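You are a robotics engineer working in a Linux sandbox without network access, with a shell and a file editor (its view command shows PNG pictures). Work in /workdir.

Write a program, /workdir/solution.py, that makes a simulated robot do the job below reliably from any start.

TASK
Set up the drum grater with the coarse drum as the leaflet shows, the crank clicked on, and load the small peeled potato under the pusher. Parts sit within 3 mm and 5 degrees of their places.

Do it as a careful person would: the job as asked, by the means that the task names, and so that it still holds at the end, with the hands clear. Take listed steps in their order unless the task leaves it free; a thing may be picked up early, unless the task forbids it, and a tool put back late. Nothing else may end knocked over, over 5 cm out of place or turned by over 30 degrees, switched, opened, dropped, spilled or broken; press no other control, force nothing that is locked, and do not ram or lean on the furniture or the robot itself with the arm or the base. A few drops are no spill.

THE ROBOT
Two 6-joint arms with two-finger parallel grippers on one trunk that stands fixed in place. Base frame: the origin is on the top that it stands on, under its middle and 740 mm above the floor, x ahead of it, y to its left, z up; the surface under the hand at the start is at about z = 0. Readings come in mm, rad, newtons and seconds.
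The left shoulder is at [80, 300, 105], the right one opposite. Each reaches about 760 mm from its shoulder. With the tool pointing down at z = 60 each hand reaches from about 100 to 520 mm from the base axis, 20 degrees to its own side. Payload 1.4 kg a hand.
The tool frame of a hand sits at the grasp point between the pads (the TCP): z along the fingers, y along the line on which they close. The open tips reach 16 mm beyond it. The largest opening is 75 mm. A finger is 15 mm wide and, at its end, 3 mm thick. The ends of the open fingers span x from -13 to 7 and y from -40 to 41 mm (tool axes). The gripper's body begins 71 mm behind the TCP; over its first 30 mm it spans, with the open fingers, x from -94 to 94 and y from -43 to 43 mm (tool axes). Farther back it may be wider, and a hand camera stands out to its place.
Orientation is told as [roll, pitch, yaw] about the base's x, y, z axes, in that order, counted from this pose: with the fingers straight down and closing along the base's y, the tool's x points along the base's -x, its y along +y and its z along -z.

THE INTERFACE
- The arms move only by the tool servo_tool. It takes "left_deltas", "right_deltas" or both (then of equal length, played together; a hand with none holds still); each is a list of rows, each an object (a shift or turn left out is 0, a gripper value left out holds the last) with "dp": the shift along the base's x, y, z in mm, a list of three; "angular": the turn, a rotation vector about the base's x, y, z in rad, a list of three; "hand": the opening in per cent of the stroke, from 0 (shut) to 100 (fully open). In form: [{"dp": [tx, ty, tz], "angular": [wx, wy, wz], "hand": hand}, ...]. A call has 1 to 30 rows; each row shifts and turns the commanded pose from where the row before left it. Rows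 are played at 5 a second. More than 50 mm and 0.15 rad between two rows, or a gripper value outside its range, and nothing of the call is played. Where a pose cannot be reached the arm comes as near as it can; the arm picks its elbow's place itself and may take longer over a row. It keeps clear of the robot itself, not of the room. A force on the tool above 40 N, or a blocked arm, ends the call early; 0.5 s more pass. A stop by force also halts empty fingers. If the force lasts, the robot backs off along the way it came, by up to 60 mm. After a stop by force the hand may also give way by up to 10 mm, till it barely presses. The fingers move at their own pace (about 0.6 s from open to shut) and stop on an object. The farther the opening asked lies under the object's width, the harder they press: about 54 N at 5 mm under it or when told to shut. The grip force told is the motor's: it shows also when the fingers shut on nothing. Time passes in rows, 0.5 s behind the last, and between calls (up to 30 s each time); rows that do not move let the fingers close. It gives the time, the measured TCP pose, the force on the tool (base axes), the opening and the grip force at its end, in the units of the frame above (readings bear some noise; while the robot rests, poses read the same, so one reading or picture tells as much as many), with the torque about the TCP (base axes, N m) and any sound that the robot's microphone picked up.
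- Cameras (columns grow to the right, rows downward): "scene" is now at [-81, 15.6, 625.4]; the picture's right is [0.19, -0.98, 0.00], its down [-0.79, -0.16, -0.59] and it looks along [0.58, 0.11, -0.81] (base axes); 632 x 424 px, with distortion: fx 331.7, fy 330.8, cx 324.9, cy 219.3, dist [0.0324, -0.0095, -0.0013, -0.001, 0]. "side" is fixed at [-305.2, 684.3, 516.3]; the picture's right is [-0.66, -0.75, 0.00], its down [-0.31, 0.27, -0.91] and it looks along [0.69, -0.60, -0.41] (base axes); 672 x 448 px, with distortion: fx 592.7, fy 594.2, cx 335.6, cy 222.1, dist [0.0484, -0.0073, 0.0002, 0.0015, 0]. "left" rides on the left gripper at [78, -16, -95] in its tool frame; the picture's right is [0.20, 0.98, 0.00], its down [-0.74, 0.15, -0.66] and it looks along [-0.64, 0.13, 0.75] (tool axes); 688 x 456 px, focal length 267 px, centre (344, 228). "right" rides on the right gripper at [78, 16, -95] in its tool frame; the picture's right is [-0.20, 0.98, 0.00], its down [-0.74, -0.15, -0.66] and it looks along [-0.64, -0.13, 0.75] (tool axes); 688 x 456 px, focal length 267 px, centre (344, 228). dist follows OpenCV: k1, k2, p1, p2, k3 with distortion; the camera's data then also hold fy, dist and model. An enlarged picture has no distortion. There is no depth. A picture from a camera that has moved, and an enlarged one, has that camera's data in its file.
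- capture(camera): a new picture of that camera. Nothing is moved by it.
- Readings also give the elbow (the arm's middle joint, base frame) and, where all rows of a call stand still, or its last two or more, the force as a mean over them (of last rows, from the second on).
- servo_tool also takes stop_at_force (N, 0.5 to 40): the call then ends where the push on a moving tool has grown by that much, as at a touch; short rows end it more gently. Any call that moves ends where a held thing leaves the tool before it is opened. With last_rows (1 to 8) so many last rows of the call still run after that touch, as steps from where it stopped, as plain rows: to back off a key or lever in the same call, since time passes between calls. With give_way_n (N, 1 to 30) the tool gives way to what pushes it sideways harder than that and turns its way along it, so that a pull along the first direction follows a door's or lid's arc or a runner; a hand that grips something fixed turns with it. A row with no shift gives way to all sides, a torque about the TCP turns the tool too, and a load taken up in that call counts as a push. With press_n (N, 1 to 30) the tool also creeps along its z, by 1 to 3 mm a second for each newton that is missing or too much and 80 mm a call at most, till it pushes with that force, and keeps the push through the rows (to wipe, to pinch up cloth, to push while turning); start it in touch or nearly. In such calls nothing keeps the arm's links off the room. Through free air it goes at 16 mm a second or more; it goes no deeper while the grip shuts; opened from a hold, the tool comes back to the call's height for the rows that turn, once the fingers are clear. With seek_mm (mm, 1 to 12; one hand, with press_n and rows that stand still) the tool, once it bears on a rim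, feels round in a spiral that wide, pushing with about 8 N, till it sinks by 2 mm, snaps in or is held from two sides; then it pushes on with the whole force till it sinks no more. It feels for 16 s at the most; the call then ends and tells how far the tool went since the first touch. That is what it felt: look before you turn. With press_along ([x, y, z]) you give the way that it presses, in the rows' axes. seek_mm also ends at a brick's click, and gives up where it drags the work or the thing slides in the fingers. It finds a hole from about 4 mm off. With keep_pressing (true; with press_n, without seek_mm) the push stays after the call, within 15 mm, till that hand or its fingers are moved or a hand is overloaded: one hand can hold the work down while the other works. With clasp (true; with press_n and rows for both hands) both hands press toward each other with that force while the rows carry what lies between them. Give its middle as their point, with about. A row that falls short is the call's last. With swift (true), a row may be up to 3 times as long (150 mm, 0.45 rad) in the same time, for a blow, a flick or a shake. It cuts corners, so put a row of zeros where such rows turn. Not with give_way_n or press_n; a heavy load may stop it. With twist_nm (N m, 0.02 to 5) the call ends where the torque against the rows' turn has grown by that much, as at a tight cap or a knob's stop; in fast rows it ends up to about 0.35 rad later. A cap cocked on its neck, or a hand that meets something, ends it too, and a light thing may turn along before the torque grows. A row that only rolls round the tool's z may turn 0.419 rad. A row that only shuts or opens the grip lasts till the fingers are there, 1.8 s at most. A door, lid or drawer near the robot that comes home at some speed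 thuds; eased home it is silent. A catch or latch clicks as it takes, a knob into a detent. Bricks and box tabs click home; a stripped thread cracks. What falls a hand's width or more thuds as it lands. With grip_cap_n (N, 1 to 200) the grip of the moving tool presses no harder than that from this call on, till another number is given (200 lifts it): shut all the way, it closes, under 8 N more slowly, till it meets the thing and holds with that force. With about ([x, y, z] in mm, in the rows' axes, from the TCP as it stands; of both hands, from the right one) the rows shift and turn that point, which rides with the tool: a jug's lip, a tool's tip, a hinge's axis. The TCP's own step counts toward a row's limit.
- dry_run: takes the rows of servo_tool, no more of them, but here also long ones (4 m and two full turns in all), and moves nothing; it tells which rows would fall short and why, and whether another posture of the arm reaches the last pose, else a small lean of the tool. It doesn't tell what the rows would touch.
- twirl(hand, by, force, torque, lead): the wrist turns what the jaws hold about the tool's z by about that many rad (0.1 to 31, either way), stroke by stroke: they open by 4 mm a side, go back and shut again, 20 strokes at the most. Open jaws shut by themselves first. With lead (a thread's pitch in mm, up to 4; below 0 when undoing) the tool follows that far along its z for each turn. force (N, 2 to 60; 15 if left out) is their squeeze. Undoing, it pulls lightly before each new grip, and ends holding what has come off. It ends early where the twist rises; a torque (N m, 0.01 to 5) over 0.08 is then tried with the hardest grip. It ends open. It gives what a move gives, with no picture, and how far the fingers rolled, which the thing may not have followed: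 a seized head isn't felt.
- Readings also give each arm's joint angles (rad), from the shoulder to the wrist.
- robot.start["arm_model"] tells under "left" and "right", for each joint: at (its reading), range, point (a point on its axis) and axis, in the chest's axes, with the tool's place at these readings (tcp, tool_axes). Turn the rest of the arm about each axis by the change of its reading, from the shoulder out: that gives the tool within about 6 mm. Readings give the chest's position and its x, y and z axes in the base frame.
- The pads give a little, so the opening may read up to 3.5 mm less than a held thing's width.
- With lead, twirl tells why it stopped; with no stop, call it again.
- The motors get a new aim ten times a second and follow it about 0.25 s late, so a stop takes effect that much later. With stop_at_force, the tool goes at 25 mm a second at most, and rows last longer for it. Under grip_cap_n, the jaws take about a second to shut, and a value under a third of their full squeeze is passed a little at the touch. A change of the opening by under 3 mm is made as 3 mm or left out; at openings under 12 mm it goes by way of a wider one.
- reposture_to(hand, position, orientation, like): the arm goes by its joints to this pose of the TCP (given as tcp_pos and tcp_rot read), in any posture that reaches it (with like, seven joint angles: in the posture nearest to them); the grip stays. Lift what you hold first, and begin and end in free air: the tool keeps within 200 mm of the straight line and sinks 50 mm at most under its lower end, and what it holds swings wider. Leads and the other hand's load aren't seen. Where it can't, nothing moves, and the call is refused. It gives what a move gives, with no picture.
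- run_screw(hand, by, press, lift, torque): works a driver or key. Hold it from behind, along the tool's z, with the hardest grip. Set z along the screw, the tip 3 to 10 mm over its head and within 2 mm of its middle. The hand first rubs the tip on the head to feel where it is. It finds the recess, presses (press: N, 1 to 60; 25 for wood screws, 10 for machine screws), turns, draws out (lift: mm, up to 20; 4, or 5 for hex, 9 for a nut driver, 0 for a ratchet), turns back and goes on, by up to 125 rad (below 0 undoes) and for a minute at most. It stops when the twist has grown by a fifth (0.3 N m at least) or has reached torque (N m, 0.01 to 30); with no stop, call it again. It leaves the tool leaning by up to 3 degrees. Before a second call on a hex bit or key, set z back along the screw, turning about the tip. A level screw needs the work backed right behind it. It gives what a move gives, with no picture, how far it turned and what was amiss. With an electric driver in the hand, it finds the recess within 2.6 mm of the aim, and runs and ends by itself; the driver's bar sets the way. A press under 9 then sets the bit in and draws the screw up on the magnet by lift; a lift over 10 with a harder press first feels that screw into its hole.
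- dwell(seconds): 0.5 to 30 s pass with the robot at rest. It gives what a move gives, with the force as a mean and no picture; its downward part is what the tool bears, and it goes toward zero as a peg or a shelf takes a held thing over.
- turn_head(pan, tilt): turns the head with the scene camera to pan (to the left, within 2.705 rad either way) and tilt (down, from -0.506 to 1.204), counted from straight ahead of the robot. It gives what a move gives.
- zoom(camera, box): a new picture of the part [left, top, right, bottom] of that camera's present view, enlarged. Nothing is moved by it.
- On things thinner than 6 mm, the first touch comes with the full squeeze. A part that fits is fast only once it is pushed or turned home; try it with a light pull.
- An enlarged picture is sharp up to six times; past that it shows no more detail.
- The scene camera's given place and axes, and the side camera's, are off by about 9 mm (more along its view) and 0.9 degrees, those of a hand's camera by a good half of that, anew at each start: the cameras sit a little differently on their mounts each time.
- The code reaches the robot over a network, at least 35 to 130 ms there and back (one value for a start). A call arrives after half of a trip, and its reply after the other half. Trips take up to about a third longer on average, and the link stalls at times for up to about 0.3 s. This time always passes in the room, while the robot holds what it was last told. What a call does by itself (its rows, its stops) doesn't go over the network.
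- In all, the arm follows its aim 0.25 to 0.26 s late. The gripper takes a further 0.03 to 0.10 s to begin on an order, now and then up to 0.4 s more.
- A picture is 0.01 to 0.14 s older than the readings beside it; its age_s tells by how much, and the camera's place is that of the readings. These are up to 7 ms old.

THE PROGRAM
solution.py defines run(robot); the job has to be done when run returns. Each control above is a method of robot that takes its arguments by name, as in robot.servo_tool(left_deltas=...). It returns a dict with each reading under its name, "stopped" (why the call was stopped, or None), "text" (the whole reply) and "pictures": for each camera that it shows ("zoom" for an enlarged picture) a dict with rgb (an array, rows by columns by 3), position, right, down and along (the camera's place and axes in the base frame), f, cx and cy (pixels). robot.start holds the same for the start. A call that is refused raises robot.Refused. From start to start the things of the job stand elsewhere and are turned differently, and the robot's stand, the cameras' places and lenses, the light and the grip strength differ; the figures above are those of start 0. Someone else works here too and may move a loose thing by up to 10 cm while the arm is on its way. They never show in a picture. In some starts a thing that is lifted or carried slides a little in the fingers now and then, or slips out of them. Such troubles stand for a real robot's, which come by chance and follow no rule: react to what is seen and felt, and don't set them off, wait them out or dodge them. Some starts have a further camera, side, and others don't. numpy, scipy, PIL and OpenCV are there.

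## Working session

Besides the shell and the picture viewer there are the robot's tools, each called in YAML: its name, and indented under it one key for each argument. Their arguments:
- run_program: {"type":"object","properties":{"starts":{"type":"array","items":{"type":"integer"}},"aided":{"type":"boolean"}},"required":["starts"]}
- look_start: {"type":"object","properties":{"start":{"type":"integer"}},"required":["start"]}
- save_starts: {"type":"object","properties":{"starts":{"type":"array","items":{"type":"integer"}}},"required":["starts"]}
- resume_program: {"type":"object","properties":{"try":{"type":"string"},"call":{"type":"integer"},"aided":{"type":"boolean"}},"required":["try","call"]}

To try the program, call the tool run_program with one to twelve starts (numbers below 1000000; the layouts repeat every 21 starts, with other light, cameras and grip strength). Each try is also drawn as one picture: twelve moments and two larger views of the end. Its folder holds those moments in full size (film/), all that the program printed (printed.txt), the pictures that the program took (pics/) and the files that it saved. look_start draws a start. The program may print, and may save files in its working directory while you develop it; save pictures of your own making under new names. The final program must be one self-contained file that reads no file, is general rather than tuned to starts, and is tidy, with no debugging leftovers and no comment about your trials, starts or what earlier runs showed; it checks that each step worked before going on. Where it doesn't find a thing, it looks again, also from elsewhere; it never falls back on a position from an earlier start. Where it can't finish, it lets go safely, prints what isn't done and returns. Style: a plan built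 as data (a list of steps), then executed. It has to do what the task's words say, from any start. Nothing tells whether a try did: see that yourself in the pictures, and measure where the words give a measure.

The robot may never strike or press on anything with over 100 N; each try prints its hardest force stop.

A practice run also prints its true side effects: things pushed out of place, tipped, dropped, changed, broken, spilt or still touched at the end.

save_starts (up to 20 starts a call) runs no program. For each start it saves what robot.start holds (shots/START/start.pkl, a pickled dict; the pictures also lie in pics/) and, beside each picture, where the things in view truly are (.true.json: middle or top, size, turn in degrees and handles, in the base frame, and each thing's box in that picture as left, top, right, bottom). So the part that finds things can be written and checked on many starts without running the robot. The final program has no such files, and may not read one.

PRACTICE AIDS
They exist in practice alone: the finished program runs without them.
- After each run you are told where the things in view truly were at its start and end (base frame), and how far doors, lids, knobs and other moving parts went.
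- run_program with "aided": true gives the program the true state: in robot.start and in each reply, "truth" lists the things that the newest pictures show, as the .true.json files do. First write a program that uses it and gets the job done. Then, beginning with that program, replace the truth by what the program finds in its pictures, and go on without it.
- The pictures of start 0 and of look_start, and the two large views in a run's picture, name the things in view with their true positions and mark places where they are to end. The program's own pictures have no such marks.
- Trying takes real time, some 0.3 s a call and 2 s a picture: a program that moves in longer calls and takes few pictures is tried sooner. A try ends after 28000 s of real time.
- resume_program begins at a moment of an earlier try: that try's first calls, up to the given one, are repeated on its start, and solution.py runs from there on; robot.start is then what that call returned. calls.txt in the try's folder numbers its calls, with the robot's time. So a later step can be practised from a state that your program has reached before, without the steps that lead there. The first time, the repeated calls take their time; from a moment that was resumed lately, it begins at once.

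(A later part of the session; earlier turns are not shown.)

```bash
cd /workdir; cat src/i_grasp.py
```

```text
# ----------------------------------------------------------------------------
# Choosing how to hold a part
# ----------------------------------------------------------------------------

def round_pinches(point, axis, width, depths, step=30):
    return [(point, T[:3, :3] @ np.roll(axis, 1), width, depths) for T in spins(axis, step, 180)]


def skewed(point, across, width, axes, degrees):
    """Pinches that are some degrees off the faces; the part comes square as the fingers shut."""
    return [(point, rot(a * DEG * axis) @ across, width, (9.5,)) for axis in axes for a in (-degrees, degrees)]


# Where a part can be pinched: the point, the line of closing, the width, and how far toward the tips it lies.
PINCHES = {
    'base': [(at(45, 0, 66), X, 49.4, (-4,)), (at(45, 0, 66), Y, 47.4, (-4,))],
    'bowl': [(at(48, 0, 36), unit((1, 0, -0.14)), 2, (0,))],
    'housing': [(at(z=z), across, width, (-4, 3)) for z in (110, 125, 140) for across, width in ((X, 58), (Y, 54))]
    + [(at(x, 0, 62), Y, 63.4, (0,)) for x in (-22, 0, 22)],
    'pin': [(at(9), Y, 18, (4, 7, 9.5)), (at(6), Y, 18, (9.5,)), (at(52), Y, 7.1, (9.5,)), (at(60), Y, 7.1, (9.5,))],
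    'drum': [(at(4), Y, 59, (1, 5)), (at(45), Y, 52.6, (3,))],
    'crank': round_pinches(KNOB, X, 21.8, (5, 9), 15) + [(at(20.7, 0, -26), X, 5.3, (7,))],
    'potato': [(at(), rot(a * DEG * X) @ Y, 42.5, (6, 8)) for a in (-14, -7, 0, 7, 14)],
    'pusher': round_pinches(at(z=69), Z, 29.6, (0, 4), 15)
    + [(at(z=26), X, 49.2, (2,)), (at(z=26), Y, 45.4, (2,))],
}
# More such places, good only for getting a part out of a tight corner.
ODD_PINCHES = {
    'bowl': skewed(at(48, 0, 40), X, 5, [Y, Z], 15),
    'housing': [pinch for z, across, width in ((16, X, 54), (16, Y, 52), (112, Y, 58), (140, Y, 58), (140, X, 62))
                for pinch in skewed(at(z=z), across, width, [np.cross(across, Z), Z], 15)]
    + [pinch for x in (-30, 28) for pinch in skewed(at(x, 0, 62), Y, 66, [X, Z], 15)],
    'pin': [(at(x), Y, 7.1, (9.5, 11, 12.3)) for x in (26, 32, 44, 56, 68)]
    + [pinch for x, width in ((8, 21.5), (36, 11), (62, 11)) for a in (18, 36) for pinch in skewed(at(x), Y, width, [Z], a)],
    'drum': [(at(96), Y, 11.6, (7,))] + [pinch for x in (22, 68) for pinch in skewed(at(x), Y, 56, [Z], 15)],
    'crank': round_pinches(at(10), X, 22, (9,), 15) + round_pinches(KNOB + 8 * X, X, 21.8, (9,), 15)
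    + [(at(12), X, 23.8, (9,)), (at(37, 0, -52), X, 37.9, (9,))] + [(at(20.7, 0, z), X, 5.3, (9,)) for z in (-20, -33)],
    'potato': round_pinches(at(), X, 43, (9,), 15),
    'pusher': round_pinches(at(z=56), Z, 17.6, (9,), 15) + [(at(z=12), X, 49.2, (9,)), (at(z=12), Y, 45.4, (9,))],
}
# The directions that may point up when a part is set down.
STEADY = {'bowl': [Z], 'housing': [Z, X], 'pin': [Z], 'drum': [X], 'crank': [Y, -Y], 'potato': [Z],
          'pusher': [Z]}
SPARE = {'bowl': 26, 'base': 26, 'pin': 20, 'crank': 14}    # how much wider than the part the fingers open
# Where the fingertips push a part home, and their opening.
PUSHES = {'pin': (at(), 0), 'drum': (at(), 49), 'crank': (at(24), 0), 'housing': (at(z=156), 47), 'pusher': (at(z=74), 0)}
LIFT, STAND_OFF = 45.0, 18.0
HANDOVER, REGRASP = 3.0, 14.0    # what it costs to pass a part to the other hand, and to set it down on the way
# A hand's pose in a part's frame, with how far behind it the hand is well clear of the part.
Grip = collections.namedtuple('Grip', 'local point width opening back cost')


def hand_gap(side, opening, G, shape):
    """How clear a hand at G stays of a shape."""
    points = np.concatenate(hand_skin(side, opening))
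    return min(shape.height_over(apply(G, points), 12).min(),
               hand_shape(side, opening).height_over(apply(inv(G), shape.skin(6)), 12).min())


@functools.lru_cache(maxsize=None)
def grips(name, side, with_odd=False):
    """The ways in which a hand can close on a part, as poses in the part's frame."""
    shape, found = SHAPES[name], []
    for point, across, width, depths in PINCHES[name] + ODD_PINCHES.get(name, []) * with_odd:
        opening = int(min(STROKE, width + SPARE.get(name, 14 if with_odd else 20)))
        first = unit(np.cross(across, (0.6, 0.8, 0) if across[2] ** 2 > 0.5 else Z))
        for T, sign, depth in itertools.product(spins(across, 10), (1, -1), depths):
            G = frame(point, T[:3, :3] @ first, sign * across) @ pose(at(1.5 - 0.3 * depth, 0, -depth))
            if hand_gap(side, int(width + 3), G, shape) > -0.6 and all(
                    hand_gap(side, opening, G @ pose(-back * Z), shape) > 4 for back in (-3, 20, 40)):
                x, y, z = apply(inv(G), shape.skin(6)).T
                nearest = (z + np.maximum(0, -x - 4))[(x < 20) & (np.abs(y) < opening / 2 + 20)].min()
                found.append(Grip(G, point, width, opening, max(48, 34 - nearest), 0.1 * max(depth, 0)))
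    return found


@functools.lru_cache(maxsize=None)
def pushes(name, side):
    """The ways in which the fingertips can bear on a part to push it home."""
    (point, opening), seat = PUSHES[name], SEATS[name]
    way, found = seat.way @ seat.local[:3, :3], []
    straight = frame(at(), way, Y)
    rolls = spins(Z, {'crank': 15, 'housing': 90, 'pusher': 15}.get(name, 360))
    corners = Shape(*finger_solids(opening)).corners
    for roll, ahead, aside in itertools.product(rolls, range(-30, 61, 10), range(-45, 46, 15) if opening == 0 else [0]):
        G = straight @ roll @ turn(-ahead * DEG * Y) @ turn(aside * DEG * X)
        placed = apply(G, corners)
        leading = placed[placed @ way > (placed @ way).max() - 0.5]
        G = shifted(G, point - (leading.min(0) + leading.max(0)) / 2)
        if all(hand_gap(side, opening, shifted(G, -back * way), SHAPES[name]) > 0.6 * back for back in (2, 8)):
            found.append(Grip(G, point, opening, opening, 40, 5 * (1 - G[:3, 2] @ way)))
    return found


def prospects(arm, name, ways, poses, travel, obstacles, strict=1.0):
    """The cost of each way to hold a part at each of its poses, where it also has to travel straight.

    Poses of the hand at which something has just gone wrong cost more.
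    """
    batch = 4000 // len(ways) + 1
    if len(poses) > batch:
        return np.vstack([prospects(arm, name, ways, poses[k:k + batch], travel, obstacles, strict)
                          for k in range(0, len(poses), batch)])
    H = poses[:, None] @ np.array([way.local for way in ways])
    stops = np.array([H, H @ np.array([pose(-way.back * Z) for way in ways]), shifted(H, travel)])
    q, room = inverse(arm.side, stops)
    room = room.min(0)
    lever = poses[:, None, :3, :3] @ np.array([SHAPES[name].centre - way.point for way in ways])[..., None]
    twist = WEIGHTS[name] * np.abs((np.cross(lever[..., 0], Z) * H[..., :3, 1]).sum(-1))
    cost = np.where(room > 0.07 * strict, 0.15 / np.maximum(room, 0.01) + twist / 40, np.inf)
    cost += np.array([way.cost for way in ways])
    for T in arm.tried:
        cost += 5 * (np.linalg.norm((H - T) * [60, 60, 60, 1], axis=(-2, -1)) < 45)
    others, shy = [o for o in obstacles if o.name != arm.side + ' plate'], strict * arm.shy
    for opening, width in {(way.opening, way.width) for way in ways}:
        alike = np.array([(way.opening, way.width) == (opening, width) for way in ways])
        fingers, rest = hand_skin(arm.side, int(opening))
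        fingers, shut = fingers + Z, finger_skin(int(width)) + Z
        for k, points, least in ((0, rest, 6), (0, fingers, 1.5), (0, shut, 1.5), (0, None, 8), (1, rest, 6),
                                 (1, fingers, 3), (1, None, 8), (2, rest, 6), (2, None, 8)):
            open_ = np.isfinite(cost) & alike
            if not open_.any():
                break
            if points is None:
                links = link_centres(arm.side, q[k][open_])
                own = own_clearance(apply(stops[k][open_], np.vstack([fingers[::4], rest[::2]])), links) - shy
                clear = np.minimum(clearance(links[:, 1:], others, shy + BERTH, LINK_RADII[1:]), own - 8)
            else:
                clear = clearance(apply(stops[k][open_], points), obstacles, shy)
            tight = 1 / np.maximum(clear, 0.1)
            price = 0.8 * max(least, 3) * tight + (points is rest and not k) * (13 * tight) ** 2
            cost[open_] += np.where(clear > least * strict, price, np.inf)
    return cost


def goals(name, parent_pose):
    """The poses at which a part may be let go on its seat, their costs, and the way back from them."""
    seat = SEATS[name]
    way = parent_pose[:3, :3] @ seat.way
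    T = shifted(parent_pose @ seat.local, -seat.short * way)
    back = -(seat.clear - seat.short + STAND_OFF) * way
    if name == 'crank':
        angles = np.arange(-110, 111, 10) * DEG
        return np.array([T @ turn(a * X) for a in angles]), np.abs(angles), back
    return variants(name, T), np.zeros(len(variants(name, T))), back


def rest_poses(name, spots):
    """The poses in which a part can be set down at these spots, each with some of its variants."""
    return np.array([variants(name, resting(SHAPES[name], up, spot, yaw * DEG))[::3] for spot in spots
                     for up in STEADY[name] for yaw in range(0, 360, 360 if name in ('bowl', 'potato') else 20)])


class Itinerary:
    """How a part can get to its seat: in one hand, from hand to hand, or set down on the way.

    obstacles holds what each arm has to keep clear of, and spots() gives the free places on the table.
    """

    def __init__(self, thing, parent_pose, obstacles, spots, strict):
        self.thing, self.name, self.obstacles, self.spots, self.strict = thing, thing.name, obstacles, spots, strict
        self.goals, self.other = goals(thing.name, parent_pose), dict(itertools.permutations(obstacles))
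        self.ways = {arm: grips(thing.name, arm.side) for arm in obstacles}
        self.last = {arm: self.direct(arm, self.ways[arm], strict) for arm in obstacles}

    def costs(self, arm, ways, poses):
        return prospects(arm, self.name, ways, poses, LIFT * Z, self.obstacles[arm], self.strict)

    def direct(self, arm, ways, strict):
        """The cost of seating the part from each grip; more where the hand's camera would not see the seat."""
        (ends, extra, back), seat = self.goals, SEATS[self.name]
        cameras = np.array([way.local for way in ways]) @ camera_mount(arm.side)
        x, y, z = apply(inv(cameras), [seat.lead + 20 * seat.way @ seat.local[:3, :3]])[:, 0].T
        cost = prospects(arm, self.name, ways, ends, back, self.obstacles[arm], strict) + extra[:, None]
        return cost.min(0) + 3 * ((np.abs(x) > 1.15 * z) | (np.abs(y) > 0.75 * z))

    def offers(self):
        """For each arm, postures in which it can hold a part out, and their costs."""
        turns, found = Rotation.random(450, random_state=1).as_matrix(), {}
        poses = np.array([pose(spot, R) for spot in itertools.product((230, 310, 390), (-130, 0, 130), (210, 310))
                          for R in turns])
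        for arm, obstacles in self.obstacles.items():
            q, room = inverse(arm.side, poses)
            cost = 0.15 / np.maximum(room, 0.01) + poses[:, 2, 3] / 300
            best = np.argsort(cost)[:700]
            best = best[(room[best] > 0.2) & (Space(arm, obstacles).clearance(q[best]) > 36)]
            found[arm] = q[best], cost[best]
        return found

    def takes(self, taker, grip):
        """The grips that a hand can add to the other's, and their costs from there on."""
        turns, last, found = variants(self.name, np.eye(4)), self.last[taker], []
        giver = hand_shape(OTHER[taker.side], grip.opening)
        turns = turns[::len(turns) // 13 + 1]
        for k in np.argsort(last)[:min(50, np.isfinite(last).sum())]:
            way = self.ways[taker][k]
            points = np.vstack([*hand_skin(taker.side, way.opening), finger_skin(way.opening)[::2]])
            poses = inv(grip.local) @ turns @ way.local
            poses = np.array([poses, poses @ pose(-25 * Z), shifted(poses, 25 * Z)])
            apart = giver.height_over(apply(poses, points).reshape(-1, 3), 30).reshape(3, len(turns), -1).min((0, 2))
            found += [(last[k] + 30 / mm, way._replace(local=T @ way.local, point=apply(T, way.point)))
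                      for T, mm in zip(turns, apart) if mm > 9]
        return sorted(found, key=lambda take: take[0])[:120]

    def handover(self, giver, grip):
        """The cost of passing the part on from this grip, the giver's posture for it, and the taker's grip."""
        taker, best = self.other[giver], (np.inf, None, None)
        takes = self.takes(taker, grip)
        if not takes or not len(self.offers[giver][0]):
            return best
        postures, price = self.offers[giver]
        poses = forward(giver.side, postures) @ inv(grip.local)
        room = inverse(taker.side, poses[:, None] @ np.array([way.local for _, way in takes]))[1]
        sums = HANDOVER + price[:, None] + [cost for cost, _ in takes]
        rough = np.where(room > 0.15, sums + 0.15 / np.maximum(room, 0.01), np.inf)
        for i in np.argsort(rough.min(1))[:40]:
            k = rough[i].argmin()
            if rough[i, k] + 1.5 >= best[0]:
                break
            there = [t for t in self.obstacles[taker] if t not in (giver.hand, giver.links)]
            there += giver.ghost(postures[i], grip.width)
            if clearance(apply(poses[i], self.thing.shape.skin(14)), there[:-2], 0) > 30:
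                cost = sums[i, k] + prospects(taker, self.name, [takes[k][1]], poses[i, None], at(), there)[0, 0]
                best = min(best, (cost, postures[i], takes[k][1]), key=lambda choice: choice[0])
        return best

    def rests(self):
        """Poses in which the part can be set down, and the cost from each on, with one more such stop at most."""
        rests, onward = rest_poses(self.name, self.spots()), self.last
        between = {arm: self.costs(arm, ways, rests.reshape(-1, 4, 4)).reshape(*rests.shape[:2], -1)
                   for arm, ways in self.ways.items()}
        for _ in range(2):
            after = np.min([(cost + onward[arm]).min((1, 2)) for arm, cost in between.items()], 0) + REGRASP
            onward = {arm: np.minimum(self.last[arm], (cost + after[:, None, None]).min((0, 1)))
                      for arm, cost in between.items()}
        return rests.reshape(-1, 4, 4), np.repeat(after, rests.shape[1])

    def by_table(self, arm, ways):
        """The cost of going on by the table from each grip, and the pose at which the part is set down."""
        poses, after = self.rests
        cost = self.costs(arm, ways, poses) + after[:, None]
        return cost.min(0), poses[cost.argmin(0)]

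    def first_grip(self):
        """The cost of the best way, its first arm and grip, and the part's pose turned to suit that grip."""
        starts = variants(self.name, self.thing.T)
        first = {arm: self.costs(arm, ways, starts) for arm, ways in self.ways.items()}
        onward = {arm: last.copy() for arm, last in self.last.items()}

        def least(arm):
            return (first[arm] + onward[arm]).min()

        for arm in first:
            for k in np.argsort(first[arm].min(0))[:24]:
                if first[arm][:, k].min() + HANDOVER + 4 + self.last[self.other[arm]].min() < min(map(least, first)):
                    onward[arm][k] = min(onward[arm][k], self.handover(arm, self.ways[arm][k])[0])
        if min(map(least, first)) > 2 * REGRASP and any(np.isfinite(cost).any() for cost in first.values()):
            onward = {arm: np.minimum(onward[arm], self.by_table(arm, self.ways[arm])[0]) for arm in first}
        arm = min(first, key=least)
        start, k = np.unravel_index((first[arm] + onward[arm]).argmin(), first[arm].shape)
        LOG.append(np.round((first[arm].min(), first[arm][start, k], onward[arm][k], self.last[arm][k]), 1))  # DEV
        return least(arm), arm, self.ways[arm][k], starts[start]

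    def next_leg(self, arm, grip):
        """The cost of the best way on for a held part, its kind, and the giver's posture and taker's grip or the pose."""
        best = self.direct(arm, [grip], 0.3)[0], 'seat'
        if best[0] > HANDOVER + 4 + self.last[self.other[arm]].min():
            cost, *meeting = self.handover(arm, grip)
            best = min(best, (cost, 'pass', *meeting), key=lambda leg: leg[0])
        if best[0] > 2 * REGRASP:
            costs, poses = self.by_table(arm, [grip])
            best = min(best, (costs[0], 'rest', poses[0]), key=lambda leg: leg[0])
        LOG.append('%s %.1f' % best[1::-1])  # DEV
        return best
```

```bash
cd /workdir; sed -n 1,300p src/j_job.py
```

```text
# ----------------------------------------------------------------------------
# Skills
# ----------------------------------------------------------------------------

# Postures that keep the right arm out of the head's view; the second bares what the first hides.
PARKED = np.array([[-1.65, -0.1, 1.55, 1.3, 0, 0], [-2.35, 0.25, 1.25, 1.4, 0, 0]])
WAITING = np.array([-0.95, -0.3, 1.45, 1.35, 0, 0])    # with a part in the hand, over the table
SQUEEZE = {'potato': 5}
EMPTY = 1.2                     # shut fingers that hold nothing read less than this
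BASE_YAW = -90 * DEG            # the drum's side to the left, the crank's to the right, the pin's to the robot
BASE_REACH = (255, 320)         # how far ahead both hands get at all sides of the grater
SLIDING = slack((3, 1.2, 3), (2.5, 5, 2.5))
# Where a part is offered, try after try, beside the place at which its seat is seen.
PECKS = [(0, 0), (0, 0), (1.4, 0), (-1.4, 0), (0, 1.4), (0, -1.4), (1.8, 1.8), (-1.8, -1.8), (1.8, -1.8), (-1.8, 1.8)]


class Job:
    def __init__(self, robot):
        self.body = Body(robot)
        self.sight, self.arms = Sight(self.body), self.body.arms
        self.grips, self.exits, self.watchers = {}, {}, []
        self.origins, self.goes, self.is_clicked = [], 0, False

    # Moving about

    def obstacles(self, arm, *apart):
        other = self.arms[OTHER[arm.side]]
        things = [*self.sight.things, *self.sight.plates, *self.sight.cradles.values(), TRUNK, other.hand, other.links]
        return [t for t in things if t is not arm.held and t not in apart]

    def travel(self, arm, q):
        path = Space(arm, self.obstacles(arm)).route(arm.q, q)
        if path is None:
            raise Trouble('the %s arm finds no free way' % arm.side)
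        for posture in path:
            self.body.play({arm: arm.along_joints(posture)})

    def park(self, *arms, posture=0):
        for arm in arms:
            q = (WAITING if arm.held else PARKED[posture]) * (-SIDE[arm.side], 1, 1, 1, 1, 1)
            if np.abs(q - arm.q).max() > 0.1:
                self.travel(arm, q)

    def unfold(self):
        """Raises both hands clear of whatever lies under them, and swings them aside."""
        paths = {}
        for arm in self.arms.values():
            H = arm.hand.T
            across = np.cross(Z, unit((H[:3, 3] - column(arm.side)) * [1, 1, 0]))
            if H[2, 3] < 200:
                paths[arm] = arm.along_line(nudged(H, np.concatenate([(220 - H[2, 3]) * Z, -0.45 * across])), 14)
        if paths:
            self.body.play(paths)
        self.body.play({arm: arm.along_joints(PARKED[0] * (-SIDE[side], 1, 1, 1, 1, 1))
                        for side, arm in self.arms.items()})
        self.sight.calibrate_hands()

    def tidy_up(self):
        """Frees both hands from whatever they were at, and parks them; a part that is well held stays in its hand."""
        self.watchers = []
        for arm in sorted(self.arms.values(), key=lambda a: a.held is None):
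            if arm.held:
                self.withdraw(arm)
            if arm in self.grips and not arm.held:
                self.body.relax(arm)
                self.body.fingers([arm], self.grips.pop(arm).opening, 20)
            self.leave(arm)
        for arm in sorted(self.arms.values(), key=lambda a: a.held is not None):
            self.park(arm)
        for arm in self.arms.values():
            if arm.held and (self.goes > 1 or not succeeds(self.check_hold, arm)):
                self.set_aside(arm)

    def take_stock(self):
        """Looks over the whole table; while a part is missing, again with the arms elsewhere, then from the hands."""
        self.tidy_up()
        self.sight.survey()
        if self.sight.missing():
            self.park(*self.arms.values(), posture=1)
            self.sight.survey()
        if 'potato' in self.sight.missing() and self.is_on('crank') and not self.is_on('pusher'):
            succeeds(self.peek)
        for _ in range(4):
            self.park(*self.arms.values())
            if self.sight.missing():
                succeeds(self.look_about)
        self.park(*self.arms.values())
        self.is_clicked = self.is_clicked and self.is_on('crank')

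    # Looking

    def see(self, things, arm):
        """Looks at things from a hand and from the head, and makes sure that they are where they were."""
        around = [t for t in self.sight.things if t not in things
                  and (t.name in ('board', 'base') or on_seat(t) and t.name != 'potato')]
        arms = [*self.watchers, arm]
        cameras = [self.sight.head, *(a.camera for a in arms)]
        if any(np.linalg.norm(a.hand.slack[:3], 2) > 5 for a in arms):
            self.sight.look(things, cameras, around, wide=True)
        self.sight.look(things, cameras, around)

    def vantages(self, arm, spot, slopes, *more_obstacles):
        """Free postures in which a hand's camera looks past its fingers at a spot, downward by these many degrees."""
        eyes = np.array([frame(spot, rot(a * DEG * Z) @ rot(b * DEG * Y) @ X, Z) @ turn(c * DEG * Z) @ pose(-back * Z)
                         for a in range(0, 360, 15) for b in slopes for c in range(0, 360, 30) for back in (210, 280)])
        glances = np.array([turn(np.array(angles) * DEG) for angles in ((-22, 0, 0), (-8, 35, 0), (-8, -35, 0))])
        q, room = inverse(arm.side, (eyes[:, None] @ glances).reshape(-1, 4, 4) @ inv(arm.camera.local))
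        q = q[room > 0.25]
        q = q[::len(q) // 500 + 1]
        return q[Space(arm, [*self.obstacles(arm), *more_obstacles]).clearance(q) > 35] if len(q) else q

    def look_about(self):
        """Searches with a free hand's camera where the table has been seen least well."""
        def news(arm, q):
            screens = [t for t in self.sight.scenery() if t not in (arm.hand, arm.links)] + arm.ghost(q)[:1]
            shown = self.sight.coverage(arm.camera, forward(arm.side, q) @ arm.camera.local, screens)
            return (shown * self.sight.unseen ** 2).sum()

        choices = []
        for arm in filter(lambda a: not a.held, self.arms.values()):
            q, room = inverse(arm.side, forward(arm.side, Space.random.uniform(Q_LOW, Q_HIGH, (150000, 6))))
            eyes = forward(arm.side, q) @ arm.camera.local
            is_over = (np.abs(eyes[:, :3, 3] - (280, 0, 400)) < (200, 450, 70)).all(1) & (eyes[:, 2, 2] < -0.75)
            q = q[is_over & (room > 0.2)][:300]
            choices += [(arm, posture) for posture in q[Space(arm, self.obstacles(arm)).clearance(q) > 40]]
        arm, q = max(choices, key=lambda choice: news(*choice))
        LOG.append('news %.1f of %d' % (news(arm, q), len(choices)))  # DEV
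        self.travel(arm, q)
        self.sight.seek(arm.camera)

    def peek(self):
        """Looks for the potato down the hopper with a hand's camera, for the head sees too little of it."""
        housing = self.sight['housing']
        mouth = apply(housing.T, at(z=156))
        choices = [(arm, q) for arm in self.arms.values() for q in self.vantages(arm, mouth, (75, 85))
                   if not hidden_by(arm.ghost(q)[:1], apply(forward(arm.side, q), arm.camera.local[:3, 3]),
                                    circle(mouth, 35, Z, 8)).any()]
        arm, q = min(choices, key=lambda choice: np.linalg.norm(choice[1] - choice[0].q))
        self.travel(arm, q)
        self.see([housing], arm)
        self.sight.is_seated('potato', self.sight.close_up(arm.camera, [housing]))

    def watch(self, arm, end):
        """Brings the idle hand to where its camera sees from the side how a held part meets its seat."""
        idle, thing, seat = self.arms[OTHER[arm.side]], arm.held, SEATS[arm.held.name]
        parent, head = self.sight[seat.on], self.sight.head.T[:3, 3]
        mouth = apply(parent.T, apply(seat.local, seat.lead) - seat.touch * seat.way)
        q = self.vantages(idle, mouth, (0, 15, 30, 45), *arm.ghost(arm.solve(end)))
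        marks = np.vstack([apply(t.T, t.shape.skin(12)) for t in (thing, parent)])
        marks = marks[np.argsort(np.linalg.norm(marks - mouth, axis=1))[:70]]
        screens = [t for t in self.sight.scenery() if t not in (thing, parent, idle.hand, idle.links)]

        def worth(posture):
            eye = apply(forward(idle.side, posture), idle.camera.local[:3, 3])
            own = idle.ghost(posture)
            shown = 1 - hidden_by(screens + own[:1], eye, marks).mean() - hidden_by(own, head, marks).mean()
            aside = np.linalg.norm(np.cross(unit(eye - mouth), unit(head - mouth)))
            return shown * aside ** 2 - 0.0005 * np.linalg.norm(eye - mouth) - 0.03 * np.linalg.norm(posture - idle.q)

        best = max(q, key=worth, default=None)
        LOG.append('watch %.2f of %d' % (worth(best) if len(q) else 0, len(q)))  # DEV
        if len(q) and worth(best) > 0.15 and succeeds(self.travel, idle, best):
            self.watchers = [idle]

    def check_hold(self, arm, *others):
        """Looks how the part lies in the fingers, for it may have slid."""
        loosen(arm.held, SLIDING, at())
        self.see([arm.held, *others], arm)

    # Handling

    def reach(self, arm, thing, grip, within=1.6):
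        """Brings the fingers to their places on a thing, by eye."""
        self.body.fingers([arm], grip.opening, 20)
        expected = thing.centre
        arm.tried.append(thing.T @ grip.local)
        self.travel(arm, arm.solve(thing.T @ grip.local @ pose(-grip.back * Z)))
        self.grips[arm], self.exits[arm] = grip, [arm.hand.T]
        self.see([thing], arm)
        if np.linalg.norm(thing.centre - expected) > 22:
            raise Trouble('the %s lies otherwise than it seemed' % thing.name)
        rest = apply(thing.T @ grip.local, hand_skin(arm.side, int(grip.opening))[1])
        if clearance(rest, self.obstacles(arm, thing), 0) < 1.5 + 0.3 * np.linalg.norm(thing.centre - expected).clip(0, 12):
            raise Trouble('the %s hand has no room at the %s' % (arm.side, thing.name))
        spare = 0
        for back in (grip.back - 12, 0, 0):
            T = thing.T @ grip.local @ pose(-back * Z)
            if gap(arm.hand.T, T @ pose(-spare * Z))[0] < within:
                break
            if self.body.settle(arm, T @ pose(-spare * Z)) > 2.2 and not back:
                spare = 1.5
                self.body.line(arm, arm.hand.T @ pose(-6 * Z), 3)
                if self.body.settle(arm, T @ pose(-spare * Z)) > 5:
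                    raise Trouble('the %s hand is held off the %s' % (arm.side, thing.name))
            self.see([thing], arm)
        arm.tried.pop()

    def close_on(self, arm, thing, grip, force):
        self.body.fingers([arm], 0, force)
        LOG.append('opening %.1f' % arm.opening)  # DEV
        if not max(grip.width - 5, EMPTY) < arm.opening < grip.width + 5:
            arm.tried.append(arm.hand.T)
            raise Trouble('the fingers did not close on the %s' % thing.name)

    def pick(self, arm, thing, grip, may_return=True):
        self.reach(arm, thing, grip)
        self.close_on(arm, thing, grip, SQUEEZE.get(thing.name, 200))
        self.origins, self.goes, self.exits[arm] = [thing.T] * may_return, 0, [shifted(arm.hand.T, LIFT * Z)]
        thing.attach(arm.hand)
        thing.slack, arm.held = np.zeros((6, 6)), thing
        self.leave(arm)
        self.check_hold(arm)

    def leave(self, arm):
        """Takes a hand out into free air by the way that it came."""
        for T in self.exits.pop(arm, ()):
            self.body.line(arm, T, 5, partly=True)

    def let_go(self, arm, parent=None):
        thing, arm.held = arm.held, None
        if thing:
            thing.attach(parent)
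            thing.slack = np.zeros((6, 6))
            loosen(thing, slack(2, 2.5))
        self.exits[arm] = [arm.hand.T @ pose(-self.grips[arm].back * Z)]
        self.body.relax(arm)
        self.body.fingers([arm], self.grips.pop(arm).opening, 20)
        self.leave(arm)

    def as_held(self, arm):
        return self.grips[arm]._replace(local=inv(arm.held.local))

    def hand_over(self, giver, posture, grip):
        """Holds a part out, and has the other hand take it."""
        thing, taker = giver.held, self.arms[OTHER[giver.side]]
        self.travel(giver, posture)
        self.check_hold(giver)
        self.watchers = [giver]
        self.reach(taker, thing, grip)
        self.close_on(taker, thing, grip, SQUEEZE.get(thing.name, 200))
        self.watchers, self.exits[taker], taker.held = [], [], thing
        self.let_go(giver, taker.hand)
        self.park(giver)
        self.check_hold(taker)

    def put_down(self, arm, T):
        """Sets the held part down at T; if it cannot be seen in the fingers, the hand feels its way from higher up."""
        thing = arm.held
        self.travel(arm, arm.solve(shifted(T, LIFT * Z) @ inv(thing.local)))
        height = 7 if succeeds(self.check_hold, arm) else 30
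        self.exits[arm] = [arm.hand.T]
        self.body.settle(arm, shifted(T, height * Z) @ inv(thing.local))
        lead = apply(thing.local, thing.shape.centre)
        self.body.advance(arm, shifted(T, -6 * Z) @ inv(thing.local), -Z, lead, lambda left: 2, lambda left: 0.5)
        self.let_go(arm)
        self.sight.forget(thing)
        self.park(arm)

    def withdraw(self, arm):
        """Draws the held part back into free air, unless it has left the fingers or sticks on its seat."""
        thing = arm.held
        self.body.fingers([arm], 0, SQUEEZE.get(thing.name, 200))
        LOG.append('opening %.1f' % arm.opening)  # DEV
        if arm.opening < EMPTY:
            arm.held = None
            return self.sight.forget(thing)
        for T in self.exits.pop(arm, ()):
            way = unit(T[:3, 3] - arm.hand.T[:3, 3])
            if self.body.advance(arm, T, way, at(), lambda left: 8, lambda left: 0.3) > 12:
                self.let_go(arm)
                return self.sight.forget(thing)

    def set_aside(self, arm):
        """Sets the held part down: where it was, else steadily on a free spot, else there as it hangs in the hand."""
        thing, spots = arm.held, self.free_spots(arm.held)
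        corners = np.vstack([apply(thing.local, thing.shape.corners), finger_skin(round(arm.opening)) + 3 * Z])
        hanging = [pose(spot + corners[:, 2].max() * Z, rot(yaw * DEG * Z) @ TOOL_DOWN) @ thing.local
                   for spot in spots for yaw in range(0, 360, 30)]
        steady = rest_poses(thing.name, spots).reshape(-1, 4, 4)
        for poses in (*(variants(thing.name, T) for T in self.origins), steady, hanging):
            cost = prospects(arm, thing.name, [self.as_held(arm)], np.array(poses), LIFT * Z, self.obstacles(arm), 0.2)
            if np.isfinite(cost.min()):
                return self.put_down(arm, poses[cost.argmin()])
        raise Trouble('there is no place to set the %s down' % thing.name)

    def free_spots(self, thing):
        """A few places, far apart, where a thing can be set down."""
        radius, spots = np.linalg.norm(np.sort(thing.shape.half)[1:]) + 8, []
        others = [t for t in self.sight.things + self.sight.plates + [TRUNK] if t is not thing and t.name != 'board']
        grid = [at(x, y) for x in range(110, 440, 25) for y in range(-480, 481, 25)]
        grid = np.array([spot + self.sight.level(spot) * Z for spot in grid])
        room = np.min([t.shape.height_over(apply(inv(t.T), grid + 15 * Z), 200) for t in others], 0)
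        for spot in grid[np.argsort(-np.minimum(room, 120) + 0.1 * np.abs(grid[:, 1]))][:(room > radius).sum()]:
            if len(spots) < 5 and all(np.linalg.norm(spot - s) > 130 for s in spots) and self.sight.is_bare(spot, radius):
                spots.append(spot)
        homes = [apply(T, thing.shape.centre) for T in (self.origins if thing.parent else [thing.T])]
        return spots + [at(*p[:2], self.sight.level(p)) for p in homes if thing.name not in CRADLES or not spots]

    def itinerary(self, thing, strict):
        obstacles = {arm: self.obstacles(arm, thing) for arm in self.arms.values()}
```

```bash
cd /workdir; sed -n 300,600p src/j_job.py
```

```text
        obstacles = {arm: self.obstacles(arm, thing) for arm in self.arms.values()}
        return Itinerary(thing, self.sight[SEATS[thing.name].on].T, obstacles, lambda: self.free_spots(thing), strict)

    def take_up(self, thing):
        """Picks a part up by the grip that best leads to its seat: with less room to spare, or anyhow, if need be."""
        self.sight.note_cradle(thing)
        for strict in (1.0, 0.6, 0.2):
            cost, arm, grip, start = self.itinerary(thing, strict).first_grip()
            if np.isfinite(cost):
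                thing.attach(None, start)
                return self.pick(arm, thing, grip)
        ways = functools.partial(grips, thing.name, with_odd=True)
        arm, grip = self.approach(thing, ways, variants(thing.name, thing.T), LIFT * Z, strict=0.3)
        self.pick(arm, thing, grip, may_return=False)

    def fetch(self, name):
        """Gets a part into a hand in such a way that it can go to its seat; gives the arm."""
        for _ in range(8):
            thing, arm = self.sight[name], next((arm for arm in self.arms.values() if arm.held), None)
            if arm is None:
                self.take_up(thing)
                continue
            cost, kind, *where = self.itinerary(thing, 1.0).next_leg(arm, self.as_held(arm))
            if not np.isfinite(cost):
                self.goes = 2
                raise Trouble('the %s lies askew in the fingers' % name)
            if kind == 'seat':
                self.goes += 1
                return arm
            if kind == 'pass':
                self.hand_over(arm, *where)
            else:
                self.put_down(arm, *where)
                self.take_stock()
        raise Trouble('no grip on the %s leads to its place' % name)

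    def free_hands(self, keep=None):
        """Sets down whatever is held, but for the part of this name."""
        for arm in self.arms.values():
            if arm.held and arm.held.name != keep:
                self.set_aside(arm)
                self.take_stock()

    def insert(self, arm, backer=None):
        """Brings the held part before its seat, lines it up by eye and feels it in; against a backer, till it clicks."""
        thing = arm.held
        seat, parent = SEATS[thing.name], self.sight[SEATS[thing.name].on]
        ends, extra, back = goals(thing.name, parent.T)
        cost = prospects(arm, thing.name, [self.as_held(arm)], ends, back, self.obstacles(arm), 0.3)[:, 0] + extra
        if not np.isfinite(cost.min()):
            raise Trouble('the %s lies askew in the fingers' % thing.name)
        end = inv(parent.T) @ ends[cost.argmin()]

        def hand_at(distance):
            return parent.T @ shifted(end, (seat.short - distance) * seat.way) @ inv(thing.local)

        def lead():
            return apply(thing.local, seat.lead)

        def limit(distance):
            return seat.push if (distance < over + 7 if backer else over - 1 < distance < entry - 5) else seat.nudge

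        arm.tried.append(hand_at(seat.short))
        self.travel(arm, arm.solve(hand_at(seat.clear + STAND_OFF)))
        self.exits[arm] = [arm.hand.T]
        if not backer and seat.play < 2:
            self.watch(arm, hand_at(seat.short))
        self.check_hold(arm, parent)
        across, over = np.eye(3)[seat.way == 0], 18 if backer else 0 if seat.short else 5
        entry, clicks = seat.touch - seat.short + over, self.body.clicks
        for peck in PECKS[:None if seat.play < 2 else 2]:
            aside, way = parent.T[:3, :3] @ (peck @ across), parent.T[:3, :3] @ seat.way
            for distance in (5, 5, 5) if any(peck) else (10, 5, 5, 5):
                self.body.settle(arm, shifted(hand_at(seat.touch + distance), aside), lead(), way)
                self.see([thing, parent], arm)
                T = shifted(hand_at(seat.touch + distance), aside)
                off = np.linalg.norm(np.cross(apply(T, lead()) - apply(arm.hand.T, lead()), way))
                LOG.append('off %.1f %.1f' % (off, gap(T, arm.hand.T)[1] / DEG))  # DEV
                if distance < 10 and off < 1.0 and gap(T, arm.hand.T)[1] < 1.5 * DEG:
                    break
            left = self.body.advance(arm, shifted(hand_at(seat.short - over), aside), way, lead(), limit,
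                                     lambda d: 1.0 if d > entry - 4 else 0.3, backer) - over
            LOG.append('left %.1f' % left)  # DEV
            self.body.relax(*filter(None, (arm, backer)))
            if self.body.clicks > clicks if backer else left < max(4, 0.3 * (seat.touch - seat.short)):
                return
            self.body.line(arm, shifted(arm.hand.T, (left + seat.short - seat.touch - 8) * way), 4)
            self.check_hold(arm, parent)
        raise Trouble('the %s does not go in' % thing.name)

    def approach(self, thing, ways, poses, travel, sides=SIDE, strict=1.0):
        """The best arm and way of those given to take hold of a part; the part is turned to suit it."""
        costs = {side: prospects(self.arms[side], thing.name, ways(side), poses, travel,
                                 self.obstacles(self.arms[side], thing), strict) for side in sides}
        side = min(sides, key=lambda s: costs[s].min())
        if not np.isfinite(costs[side].min()):
            raise Trouble('no hand gets at the %s' % thing.name)
        start, k = np.unravel_index(costs[side].argmin(), costs[side].shape)
        thing.attach(thing.parent, poses[start])
        return self.arms[side], ways(side)[k]

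    def bear_on(self, thing, sides=SIDE):
        """Brings the fingertips of a hand just before the place where a part is pushed home; gives the arm."""
        way = thing.parent.T[:3, :3] @ SEATS[thing.name].way
        arm, grip = self.approach(thing, functools.partial(pushes, thing.name), variants(thing.name, thing.T),
                                  max(0, miss(thing)[0]) * way, sides)
        self.reach(arm, thing, grip._replace(local=shifted(grip.local, -6 * way @ thing.T[:3, :3])))
        self.exits[arm].insert(0, arm.hand.T)
        return arm

    def push(self, arm, thing, force, backer=None):
        """Pushes a part along its way with the fingertips till it goes no farther."""
        way, short = thing.parent.T[:3, :3] @ SEATS[thing.name].way, max(0, miss(thing)[0])
        lead = apply(inv(arm.hand.T), apply(thing.T, self.grips[arm].point) - 6 * way)
        spare = 4 + 0.35 * force
        left = self.body.advance(arm, shifted(arm.hand.T, (6 + short + spare) * way), way, lead,
                                 lambda d: force, lambda d: 0.7, backer)
        thing.local = shifted(thing.local, np.clip(short + spare - left, 0, short) * SEATS[thing.name].way)
        reseat(thing, 0.7, 2.5)

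    def brace_drum(self):
        """Bears on the drum's rim, so that the drum stays in while the crank is pushed on; gives the arm."""
        backer = self.bear_on(self.sight['drum'], ['left'])
        self.push(backer, self.sight['drum'], 2)
        return backer

    # The steps

    def base_way(self, base):
        """Poses through which the base can slide and turn to stand well for the work."""
        others = [t for t in self.sight.things + self.sight.plates + [TRUNK] if base not in t.lineage()]
        here, yaw = base.T[:3, 3], yaw_of(base.T)
        rim = base.shape.solids[0].corners[:24] * (1, 1, 0)
        rim = np.concatenate([np.linspace(rim, np.roll(rim, 1, 0), 7).reshape(-1, 3)[::2] + h * Z for h in (5, 30)])

        def room(poses):
            points = apply(np.array(poses), rim).reshape(-1, 3)
            return np.min([t.shape.height_over(apply(inv(t.T), points)) for t in others], 0).reshape(len(poses), -1).min(1)

        def leg(a, b, yaw_a, yaw_b):
            count = int(max(np.linalg.norm(b - a) / 9, abs(yaw_b - yaw_a) / (9 * DEG))) + 1
            return [pose(a + t * (b - a), rot((yaw_a + t * (yaw_b - yaw_a)) * Z)) for t in np.arange(1, count + 1) / count]

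        grid = here + np.array([at(x, y) for x in range(-120, 121, 8) for y in range(-104, 105, 8)])
        free = room([pose(spot, rot(BASE_YAW * Z)) for spot in grid])
        cost = (np.abs(grid[:, 0] - np.clip(grid[:, 0], *BASE_REACH)) + 3 * np.maximum(0, 22 - free)
                + 0.15 * np.linalg.norm(grid - here, axis=1) + np.where(free > 6, 0, 1e3))
        there, swing = grid[cost.argmin()], wrap(BASE_YAW - yaw)
        if abs(swing) < 12 * DEG and np.linalg.norm(there - here) < 28:
            return []
        best, least = None, room([base.T])[0] - 1
        for pivot in grid[np.argsort(np.linalg.norm(grid - here, axis=1) + np.linalg.norm(grid - there, axis=1))][:400:3]:
            for end in (yaw + swing, yaw + swing - math.copysign(2 * math.pi, swing))[:1 + (abs(swing) > 2.4)]:
                turning = leg(pivot, pivot, yaw, end)
                way = leg(here, pivot, yaw, yaw) + turning + leg(pivot, there, end, end)
                worth = min(room(turning).min(), 16) - 0.12 * len(way)
                if (best is None or worth > best[0]) and room(way).min() > min(least, 5):
                    best = worth, way
        if best is None:
            raise Trouble('there is no room to turn the base')
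        return best[1]

    def set_base(self, name):
        """Slides the base round by its post, most of its weight taken off."""
        base = self.sight[name]
        for _ in range(5):
            way, choices = self.base_way(base), []
            if not way:
                return
            for side, arm in self.arms.items():
                ways = [g for g in grips('base', side) if g.local[2, 2] < -0.75]
                cost = prospects(arm, 'base', ways, np.array([base.T] + way), at(), self.obstacles(arm, base))
                for grip, along in zip(ways, cost.T):
                    count = int(np.cumprod(np.isfinite(along)).sum())
                    choices.append((count - 0.5 * along[:count].max(initial=0), count, side, grip))
            _, count, side, grip = max(choices, key=lambda choice: choice[0])
            if count < 2:
                raise Trouble('no hand can take the base by its post')
            arm = self.arms[side]
            self.reach(arm, base, grip, 2.5)
            self.close_on(arm, base, grip, 200)
            held = inv(base.T) @ arm.hand.T
            lift = wrench_at(arm.hand.T, apply(base.T, at(35)), 7 * Z)
            try:
                self.body.drag(arm, [T @ held for T in way[:count - 1] + way[count - 2:count - 1]],
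                               lift * (1, 1, 1, 0, 0, 0), [0, 1, 5], np.array([12, 12, 1200]))
            finally:
                T = arm.hand.T @ inv(held)
                base.local = pose(T[:3, 3] * (1, 1, 0), rot(yaw_of(T) * Z))
                loosen(base, level_slack(4, 4))
            self.let_go(arm)
            self.see([base], arm)
            self.park(arm)
        raise Trouble('the base does not come round')

    def fit(self, name):
        """Puts a part on its seat."""
        arm = self.fetch(name)
        thing, seat = arm.held, SEATS[name]
        self.insert(arm)
        self.let_go(arm, self.sight[seat.on])
        if name == 'potato':
            self.sight.forget(thing)
            return self.peek()
        if seat.way[2]:
            thing.local = shifted(thing.local, miss(thing)[0] * seat.way)
        reseat(thing, 0.5, 2.5)
        self.see([thing, thing.parent], arm)

    def push_home(self, name):
        thing = self.sight[name]
        arm = self.bear_on(thing)
        self.push(arm, thing, SEATS[name].push)
        self.body.relax(arm)
        self.leave(arm)
        self.see([thing, thing.parent], arm)

    def slide_on_crank(self, name):
        """Pushes the crank on by its knob, against the other hand."""
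        arm = self.fetch(name)
        crank = arm.held
        self.insert(arm, self.brace_drum())
        self.is_clicked = True
        self.let_go(arm, self.sight['housing'])
        self.sight.forget(crank)

    def click_crank(self, name):
        """Pushes the crank's hub with the fingertips, against the other hand, till it clicks or will go no farther."""
        backer, crank, clicks = self.brace_drum(), self.sight[name], self.body.clicks
        arm = self.bear_on(crank, ['right'])
        self.push(arm, crank, SEATS[name].push + 4, backer)
        self.body.relax(arm, backer)
        self.leave(arm)
        self.see([crank, crank.parent], arm)
        self.is_clicked = self.body.clicks > clicks or miss(crank)[0] < 1.2

    def hang_crank(self, name):
        """Takes the knob lightly and brings it under the shaft; a little past, for the drum's play springs back."""
        crank, seat = self.sight[name], SEATS[name]
        past = turn(math.copysign(1.8 * DEG, -apply(crank.local, KNOB)[1]) * X)

        def home():
            return crank.parent.T @ shifted(seat.local @ past, -miss(crank)[0] * seat.way)

        def swing():
            return apply(home(), KNOB) - apply(crank.T, KNOB)

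        def ways(side):
            return [grip for grip in grips(name, side) if grip.point is KNOB and abs(grip.local[1, 1]) > 0.45]

        arm, grip = self.approach(crank, ways, crank.T[None], swing())
        self.reach(arm, crank, grip)
        self.close_on(arm, crank, grip, 6)
        for _ in range(3):
            self.see([crank, crank.parent], arm)
            LOG.append('knob off %.1f' % miss(crank)[1])  # DEV
            if np.linalg.norm(swing()) < 1.3:
                break
            self.body.settle(arm, shifted(arm.hand.T, swing()))
            crank.attach(crank.parent, home())
            loosen(crank, slack(0, (3, 0, 0)))
        self.let_go(arm)
        self.see([crank, crank.parent], arm)

    # What has been reached

    def base_stands(self, name):
        base = self.sight.get(name)
        return bool(base) and (any(thing.parent is base for thing in self.sight.things) or not self.base_way(base))

    def is_on(self, name):
        return self.sight.is_on(name)

    def is_home(self, name):
        return self.is_on(name) and miss(self.sight[name])[0] < (4 if name == 'pusher' else 2)

    def is_in_line(self, name):
        return self.is_on(name) and miss(self.sight[name])[1] < (3.2 if name == 'crank' else 2.3)

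    def has_clicked(self, name):
        return self.is_clicked
```

```bash
cd /workdir/tools; cat t32.py; echo ------; cat t8.py; echo -----; cat lib.py; echo ----; cat ../src/dev_e11.py; cat stats.py l.sh
```

```text
from t8 import *
B,OK=pickle.load(open('/workdir/view/body.pkl','rb')); side='right'
f,r=hand_skin(side,75); pts=np.vstack([f,r]); plate=Frame('p',pose(column(side)*[1,1,0]),SHAPES['plate'])
def feats(H):
    L=link_centres(side,inverse(side,H)[0]); P=apply(H,pts)
    own=own_clearance(P,L); pl=plate.shape.solids[1].height_over(apply(inv(plate.T),P.reshape(-1,3))).reshape(len(H),-1).min(1)
    wr=(np.linalg.norm(L[:,8:,None]-L[:,None,:3],axis=-1)-LINK_RADII[8:,None]-LINK_RADII[:3]).min((1,2))
    return own,pl,wr,inverse(side,H)[0]
own,pl,wr,q=feats(B)
for k in np.argsort(-own)[:45:2]: print(own[k].round(),pl[k].round(),wr[k].round(),np.round(q[k],2),np.round(B[k,:3,3]-column(side)*(1,1,0)))
o2,p2,w2,_=feats(OK); print('ok pl',np.percentile(p2,[0,5,25,50]).round(),'wr',np.percentile(w2,[0,5,25,50]).round())
------
from lib import *
import pickle
use(globals(),'a_geom','b_shape','c_parts','d_view','e_fit','f_space','g_arm','h_sight','i_grasp')
def world(n):
    th=[Frame(k,T,SHAPES[k]) for k,T in pickle.load(open('/workdir/view/things_%s.pkl'%n,'rb'))]
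    fixed=[TRUNK]+[Frame(s+' plate',pose(column(s)*[1,1,0]),SHAPES['plate']) for s in SIDE]
    return th,fixed
def describe(side,H):
    q,room=inverse(side,H)
    return 'p%s z%s x%s room %.2f'%(np.round(H[:3,3]),np.round(H[:3,2],1),np.round(H[:3,0],1),room)
def mkarm(s):
    T=forward(s,np.array([-1.65,-0.1,1.55,1.3,0,0])*(-SIDE[s],1,1,1,1,1))
    return Arm(s,{s+'_tcp_pos':T[:3,3],s+'_tcp_rot':Rotation.from_matrix(T[:3,:3]@TOOL_DOWN).as_euler('xyz'),s+'_opening':40,s+'_ft_force':(0,0,0)})
ARMS=[mkarm(s) for s in SIDE]
def cradles(th):
    return [Frame('cradle',pose(t.T[:3,3]*(1,1,0),rot(yaw_of(t.T)*Z)),CRADLES[t.name]) for t in th if t.name in CRADLES]
if __name__=='__main__':
  for n,bx in itertools.product(sys.argv[1].split(','),map(float,sys.argv[2:])):
    th,fixed=world(n); get=lambda k:[t for t in th if t.name==k][0]
    fixed+=cradles(th)
    y=np.mean([t.T[1,3] for t in th if t.name=='board'])
    get('base').local=pose((bx,y,0),rot(-Z*math.pi/2)); short=[]
    for name,seat in SEATS.items():
        if not any(t.name==name for t in th): continue
        thing=get(name); P=get(seat.on).T; t0=time.time(); line=''
        if name not in os.environ.get('P',name): thing.local=P@seat.local; continue
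        spot=at(*thing.centre[:2],np.round(apply(thing.T,thing.shape.corners)[:,2].min(),-1))
        for leg in range(3):
            obs={s:[t for t in th if t is not thing]+fixed for s in ARMS}
            for strict in (1,0.6,0.2):
                it=Itinerary(thing,P,obs,lambda:[spot,at(120,150),at(120,-150)],strict)
                cost,arm,g,start=it.first_grip()
                if np.isfinite(cost): break
            else: short.append(name+' NONE'); break
            short.append(('%s '%name[:3] if leg==0 else '>')+arm.side[0]+'%.1f'%LOG[-1][1]+('!' if strict<1 else ''))
            line+=' %s %s w%d %s cost %s'%(arm.side,np.round(g.point),g.width,describe(arm.side,start@g.local),np.round(LOG[-1],1))
            c,kind,*d=it.next_leg(arm,g)
            if kind=='pass':
                H=forward(arm.side,d[0]); T=H@inv(g.local)
                line+='\n        offer '+describe(arm.side,H); arm=it.other[arm]; g=d[1]
                line+='\n        take %s '%np.round(g.point)+describe(arm.side,T@g.local); short.append('pass%.1f'%c)
                c,kind,*d=it.next_leg(arm,g)
            if kind=='seat':
                ends,extra,back=goals(name,P); cc=prospects(arm,name,[g],ends,back,obs[arm])[:,0]+extra
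                line+='\n        -> '+describe(arm.side,ends[cc.argmin()]@g.local)+' extra %.1f'%extra[cc.argmin()]; short[-1]+='/%.1f'%c; break
            thing.local=d[0]; line+='\n        rest at %s'%np.round(thing.centre)
        thing.local=P@seat.local
        if os.environ.get('V'): print('  ',name,line,'%.1fs'%(time.time()-t0))
    print(n,bx,round(y),' '.join(short),flush=True)
  import resource; print('peak MB',resource.getrusage(0).ru_maxrss//1024,'cpu',round(time.process_time()))
-----
import sys,os,time
sys.path.insert(0,'/workdir/tools')
def source(*mods):
    return '\n\n'.join(open(f'/workdir/src/{n}.py').read() for n in mods)
def use(g,*mods):
    for n in mods: exec(compile(open(f'/workdir/src/{n}.py').read(),f'/workdir/src/{n}.py','exec'),g)
SURVEYS=['013_start%d'%k for k in (0,1,2,24,4,5,6,28,8,9,10,11)]+['014_start%d'%k for k in (12,15,16,17)]
----
import pickle
def run(robot):
    rng=np.random.default_rng(0); out=[]
    side='right'; H0=read_pose(robot.start,side)
    while len(out)<420:
        a=rng.uniform(-1.3,1.3); r=rng.uniform(70,210); lean=rng.uniform(0,0.75); d=rng.uniform(0,7)
        R=rot(lean*at(math.cos(d),math.sin(d)))@rot(rng.uniform(0,7)*Z)@TOOL_DOWN
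        out_=at(math.cos(a),math.sin(a))
        H=pose(column(side)*(1,1,0)+r*out_+at(z=rng.uniform(18,70)),R)
        path=np.array([shifted(H,k*6*out_) for k in range(20,-1,-1)])
        q,room=inverse(side,path)
        if room.min()<0.08: continue
        own=own_clearance(apply(path,np.vstack(hand_skin(side,75))),link_centres(side,q))
        if own[0]<30 or own[-1]>12: continue
        q0=inverse(side,H0)[0]; pre=forward(side,np.linspace(q0,q[0],8))
        poses=[*pre,*path[1:]]
        rows=[{'dp':s[:3].tolist(),'angular':s[3:].tolist()} for s in (step_to(A,B) for A,B in zip(poses,poses[1:]))]
        try: t=robot.dry_run(right_deltas=rows)['text']
        except Exception as e: t='REFUSED '+str(e)
        out.append((path,t))
    pickle.dump(out,open('dry.pkl','wb'))
    for p,t in out[:4]: print(t[:500])
import sys,re,glob
for f in sorted(sum([glob.glob('/workdir/runs/%s_start*/log.txt'%r) for r in sys.argv[1:]],[])):
    out=[];cur=''
    for l in open(f):
        m=re.match(r'\[\d+ (\d+)s \d+r\] (fit|push_home|slide_on_crank|click_crank|hang_crank|set_base) (\w+)',l)
        if m: out.append(' %s%s'%({'fit':'','push_home':'^','slide_on_crank':'','click_crank':'!','hang_crank':'~','set_base':''}[m[2]],m[3][:3]))
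        if '] hand_over' in l: out.append('H')
        if '] put_down' in l: out.append('T')
        if 'TROUBLE' in l: out.append('[X %s]'%l.split('TROUBLE ')[1].strip().replace('a move ended early: ','')[:28])
        if 'CRASH' in l: out.append('[CRASH]')
        for v in re.findall(r' left (-?\d+\.\d)',l): out.append('(%d)'%round(float(v)))
        m=re.search(r'/(\d+)/(\d+)/\d+ <<\d+ heard: snap',l)
        if m: out.append('s%s'%m[2])
    print(f.split('/')[-2],''.join(out))
#!/bin/sh
# l.sh run start [from] [width] [to] : short log without looks
sed -n "/${3:-take_stock}/,/${5:-NEVER}/p" /workdir/runs/$1_start$2/log.txt | grep -v '^ *[~^]*$\|take_stock$\|^  \. boa\|^ *\. (\|\] look' | sed 's/missing \[\] //; s/ fin\[[^]]*\]//; s/ [0-9]*r\]/]/' | cut -c1-${4:-200}
```

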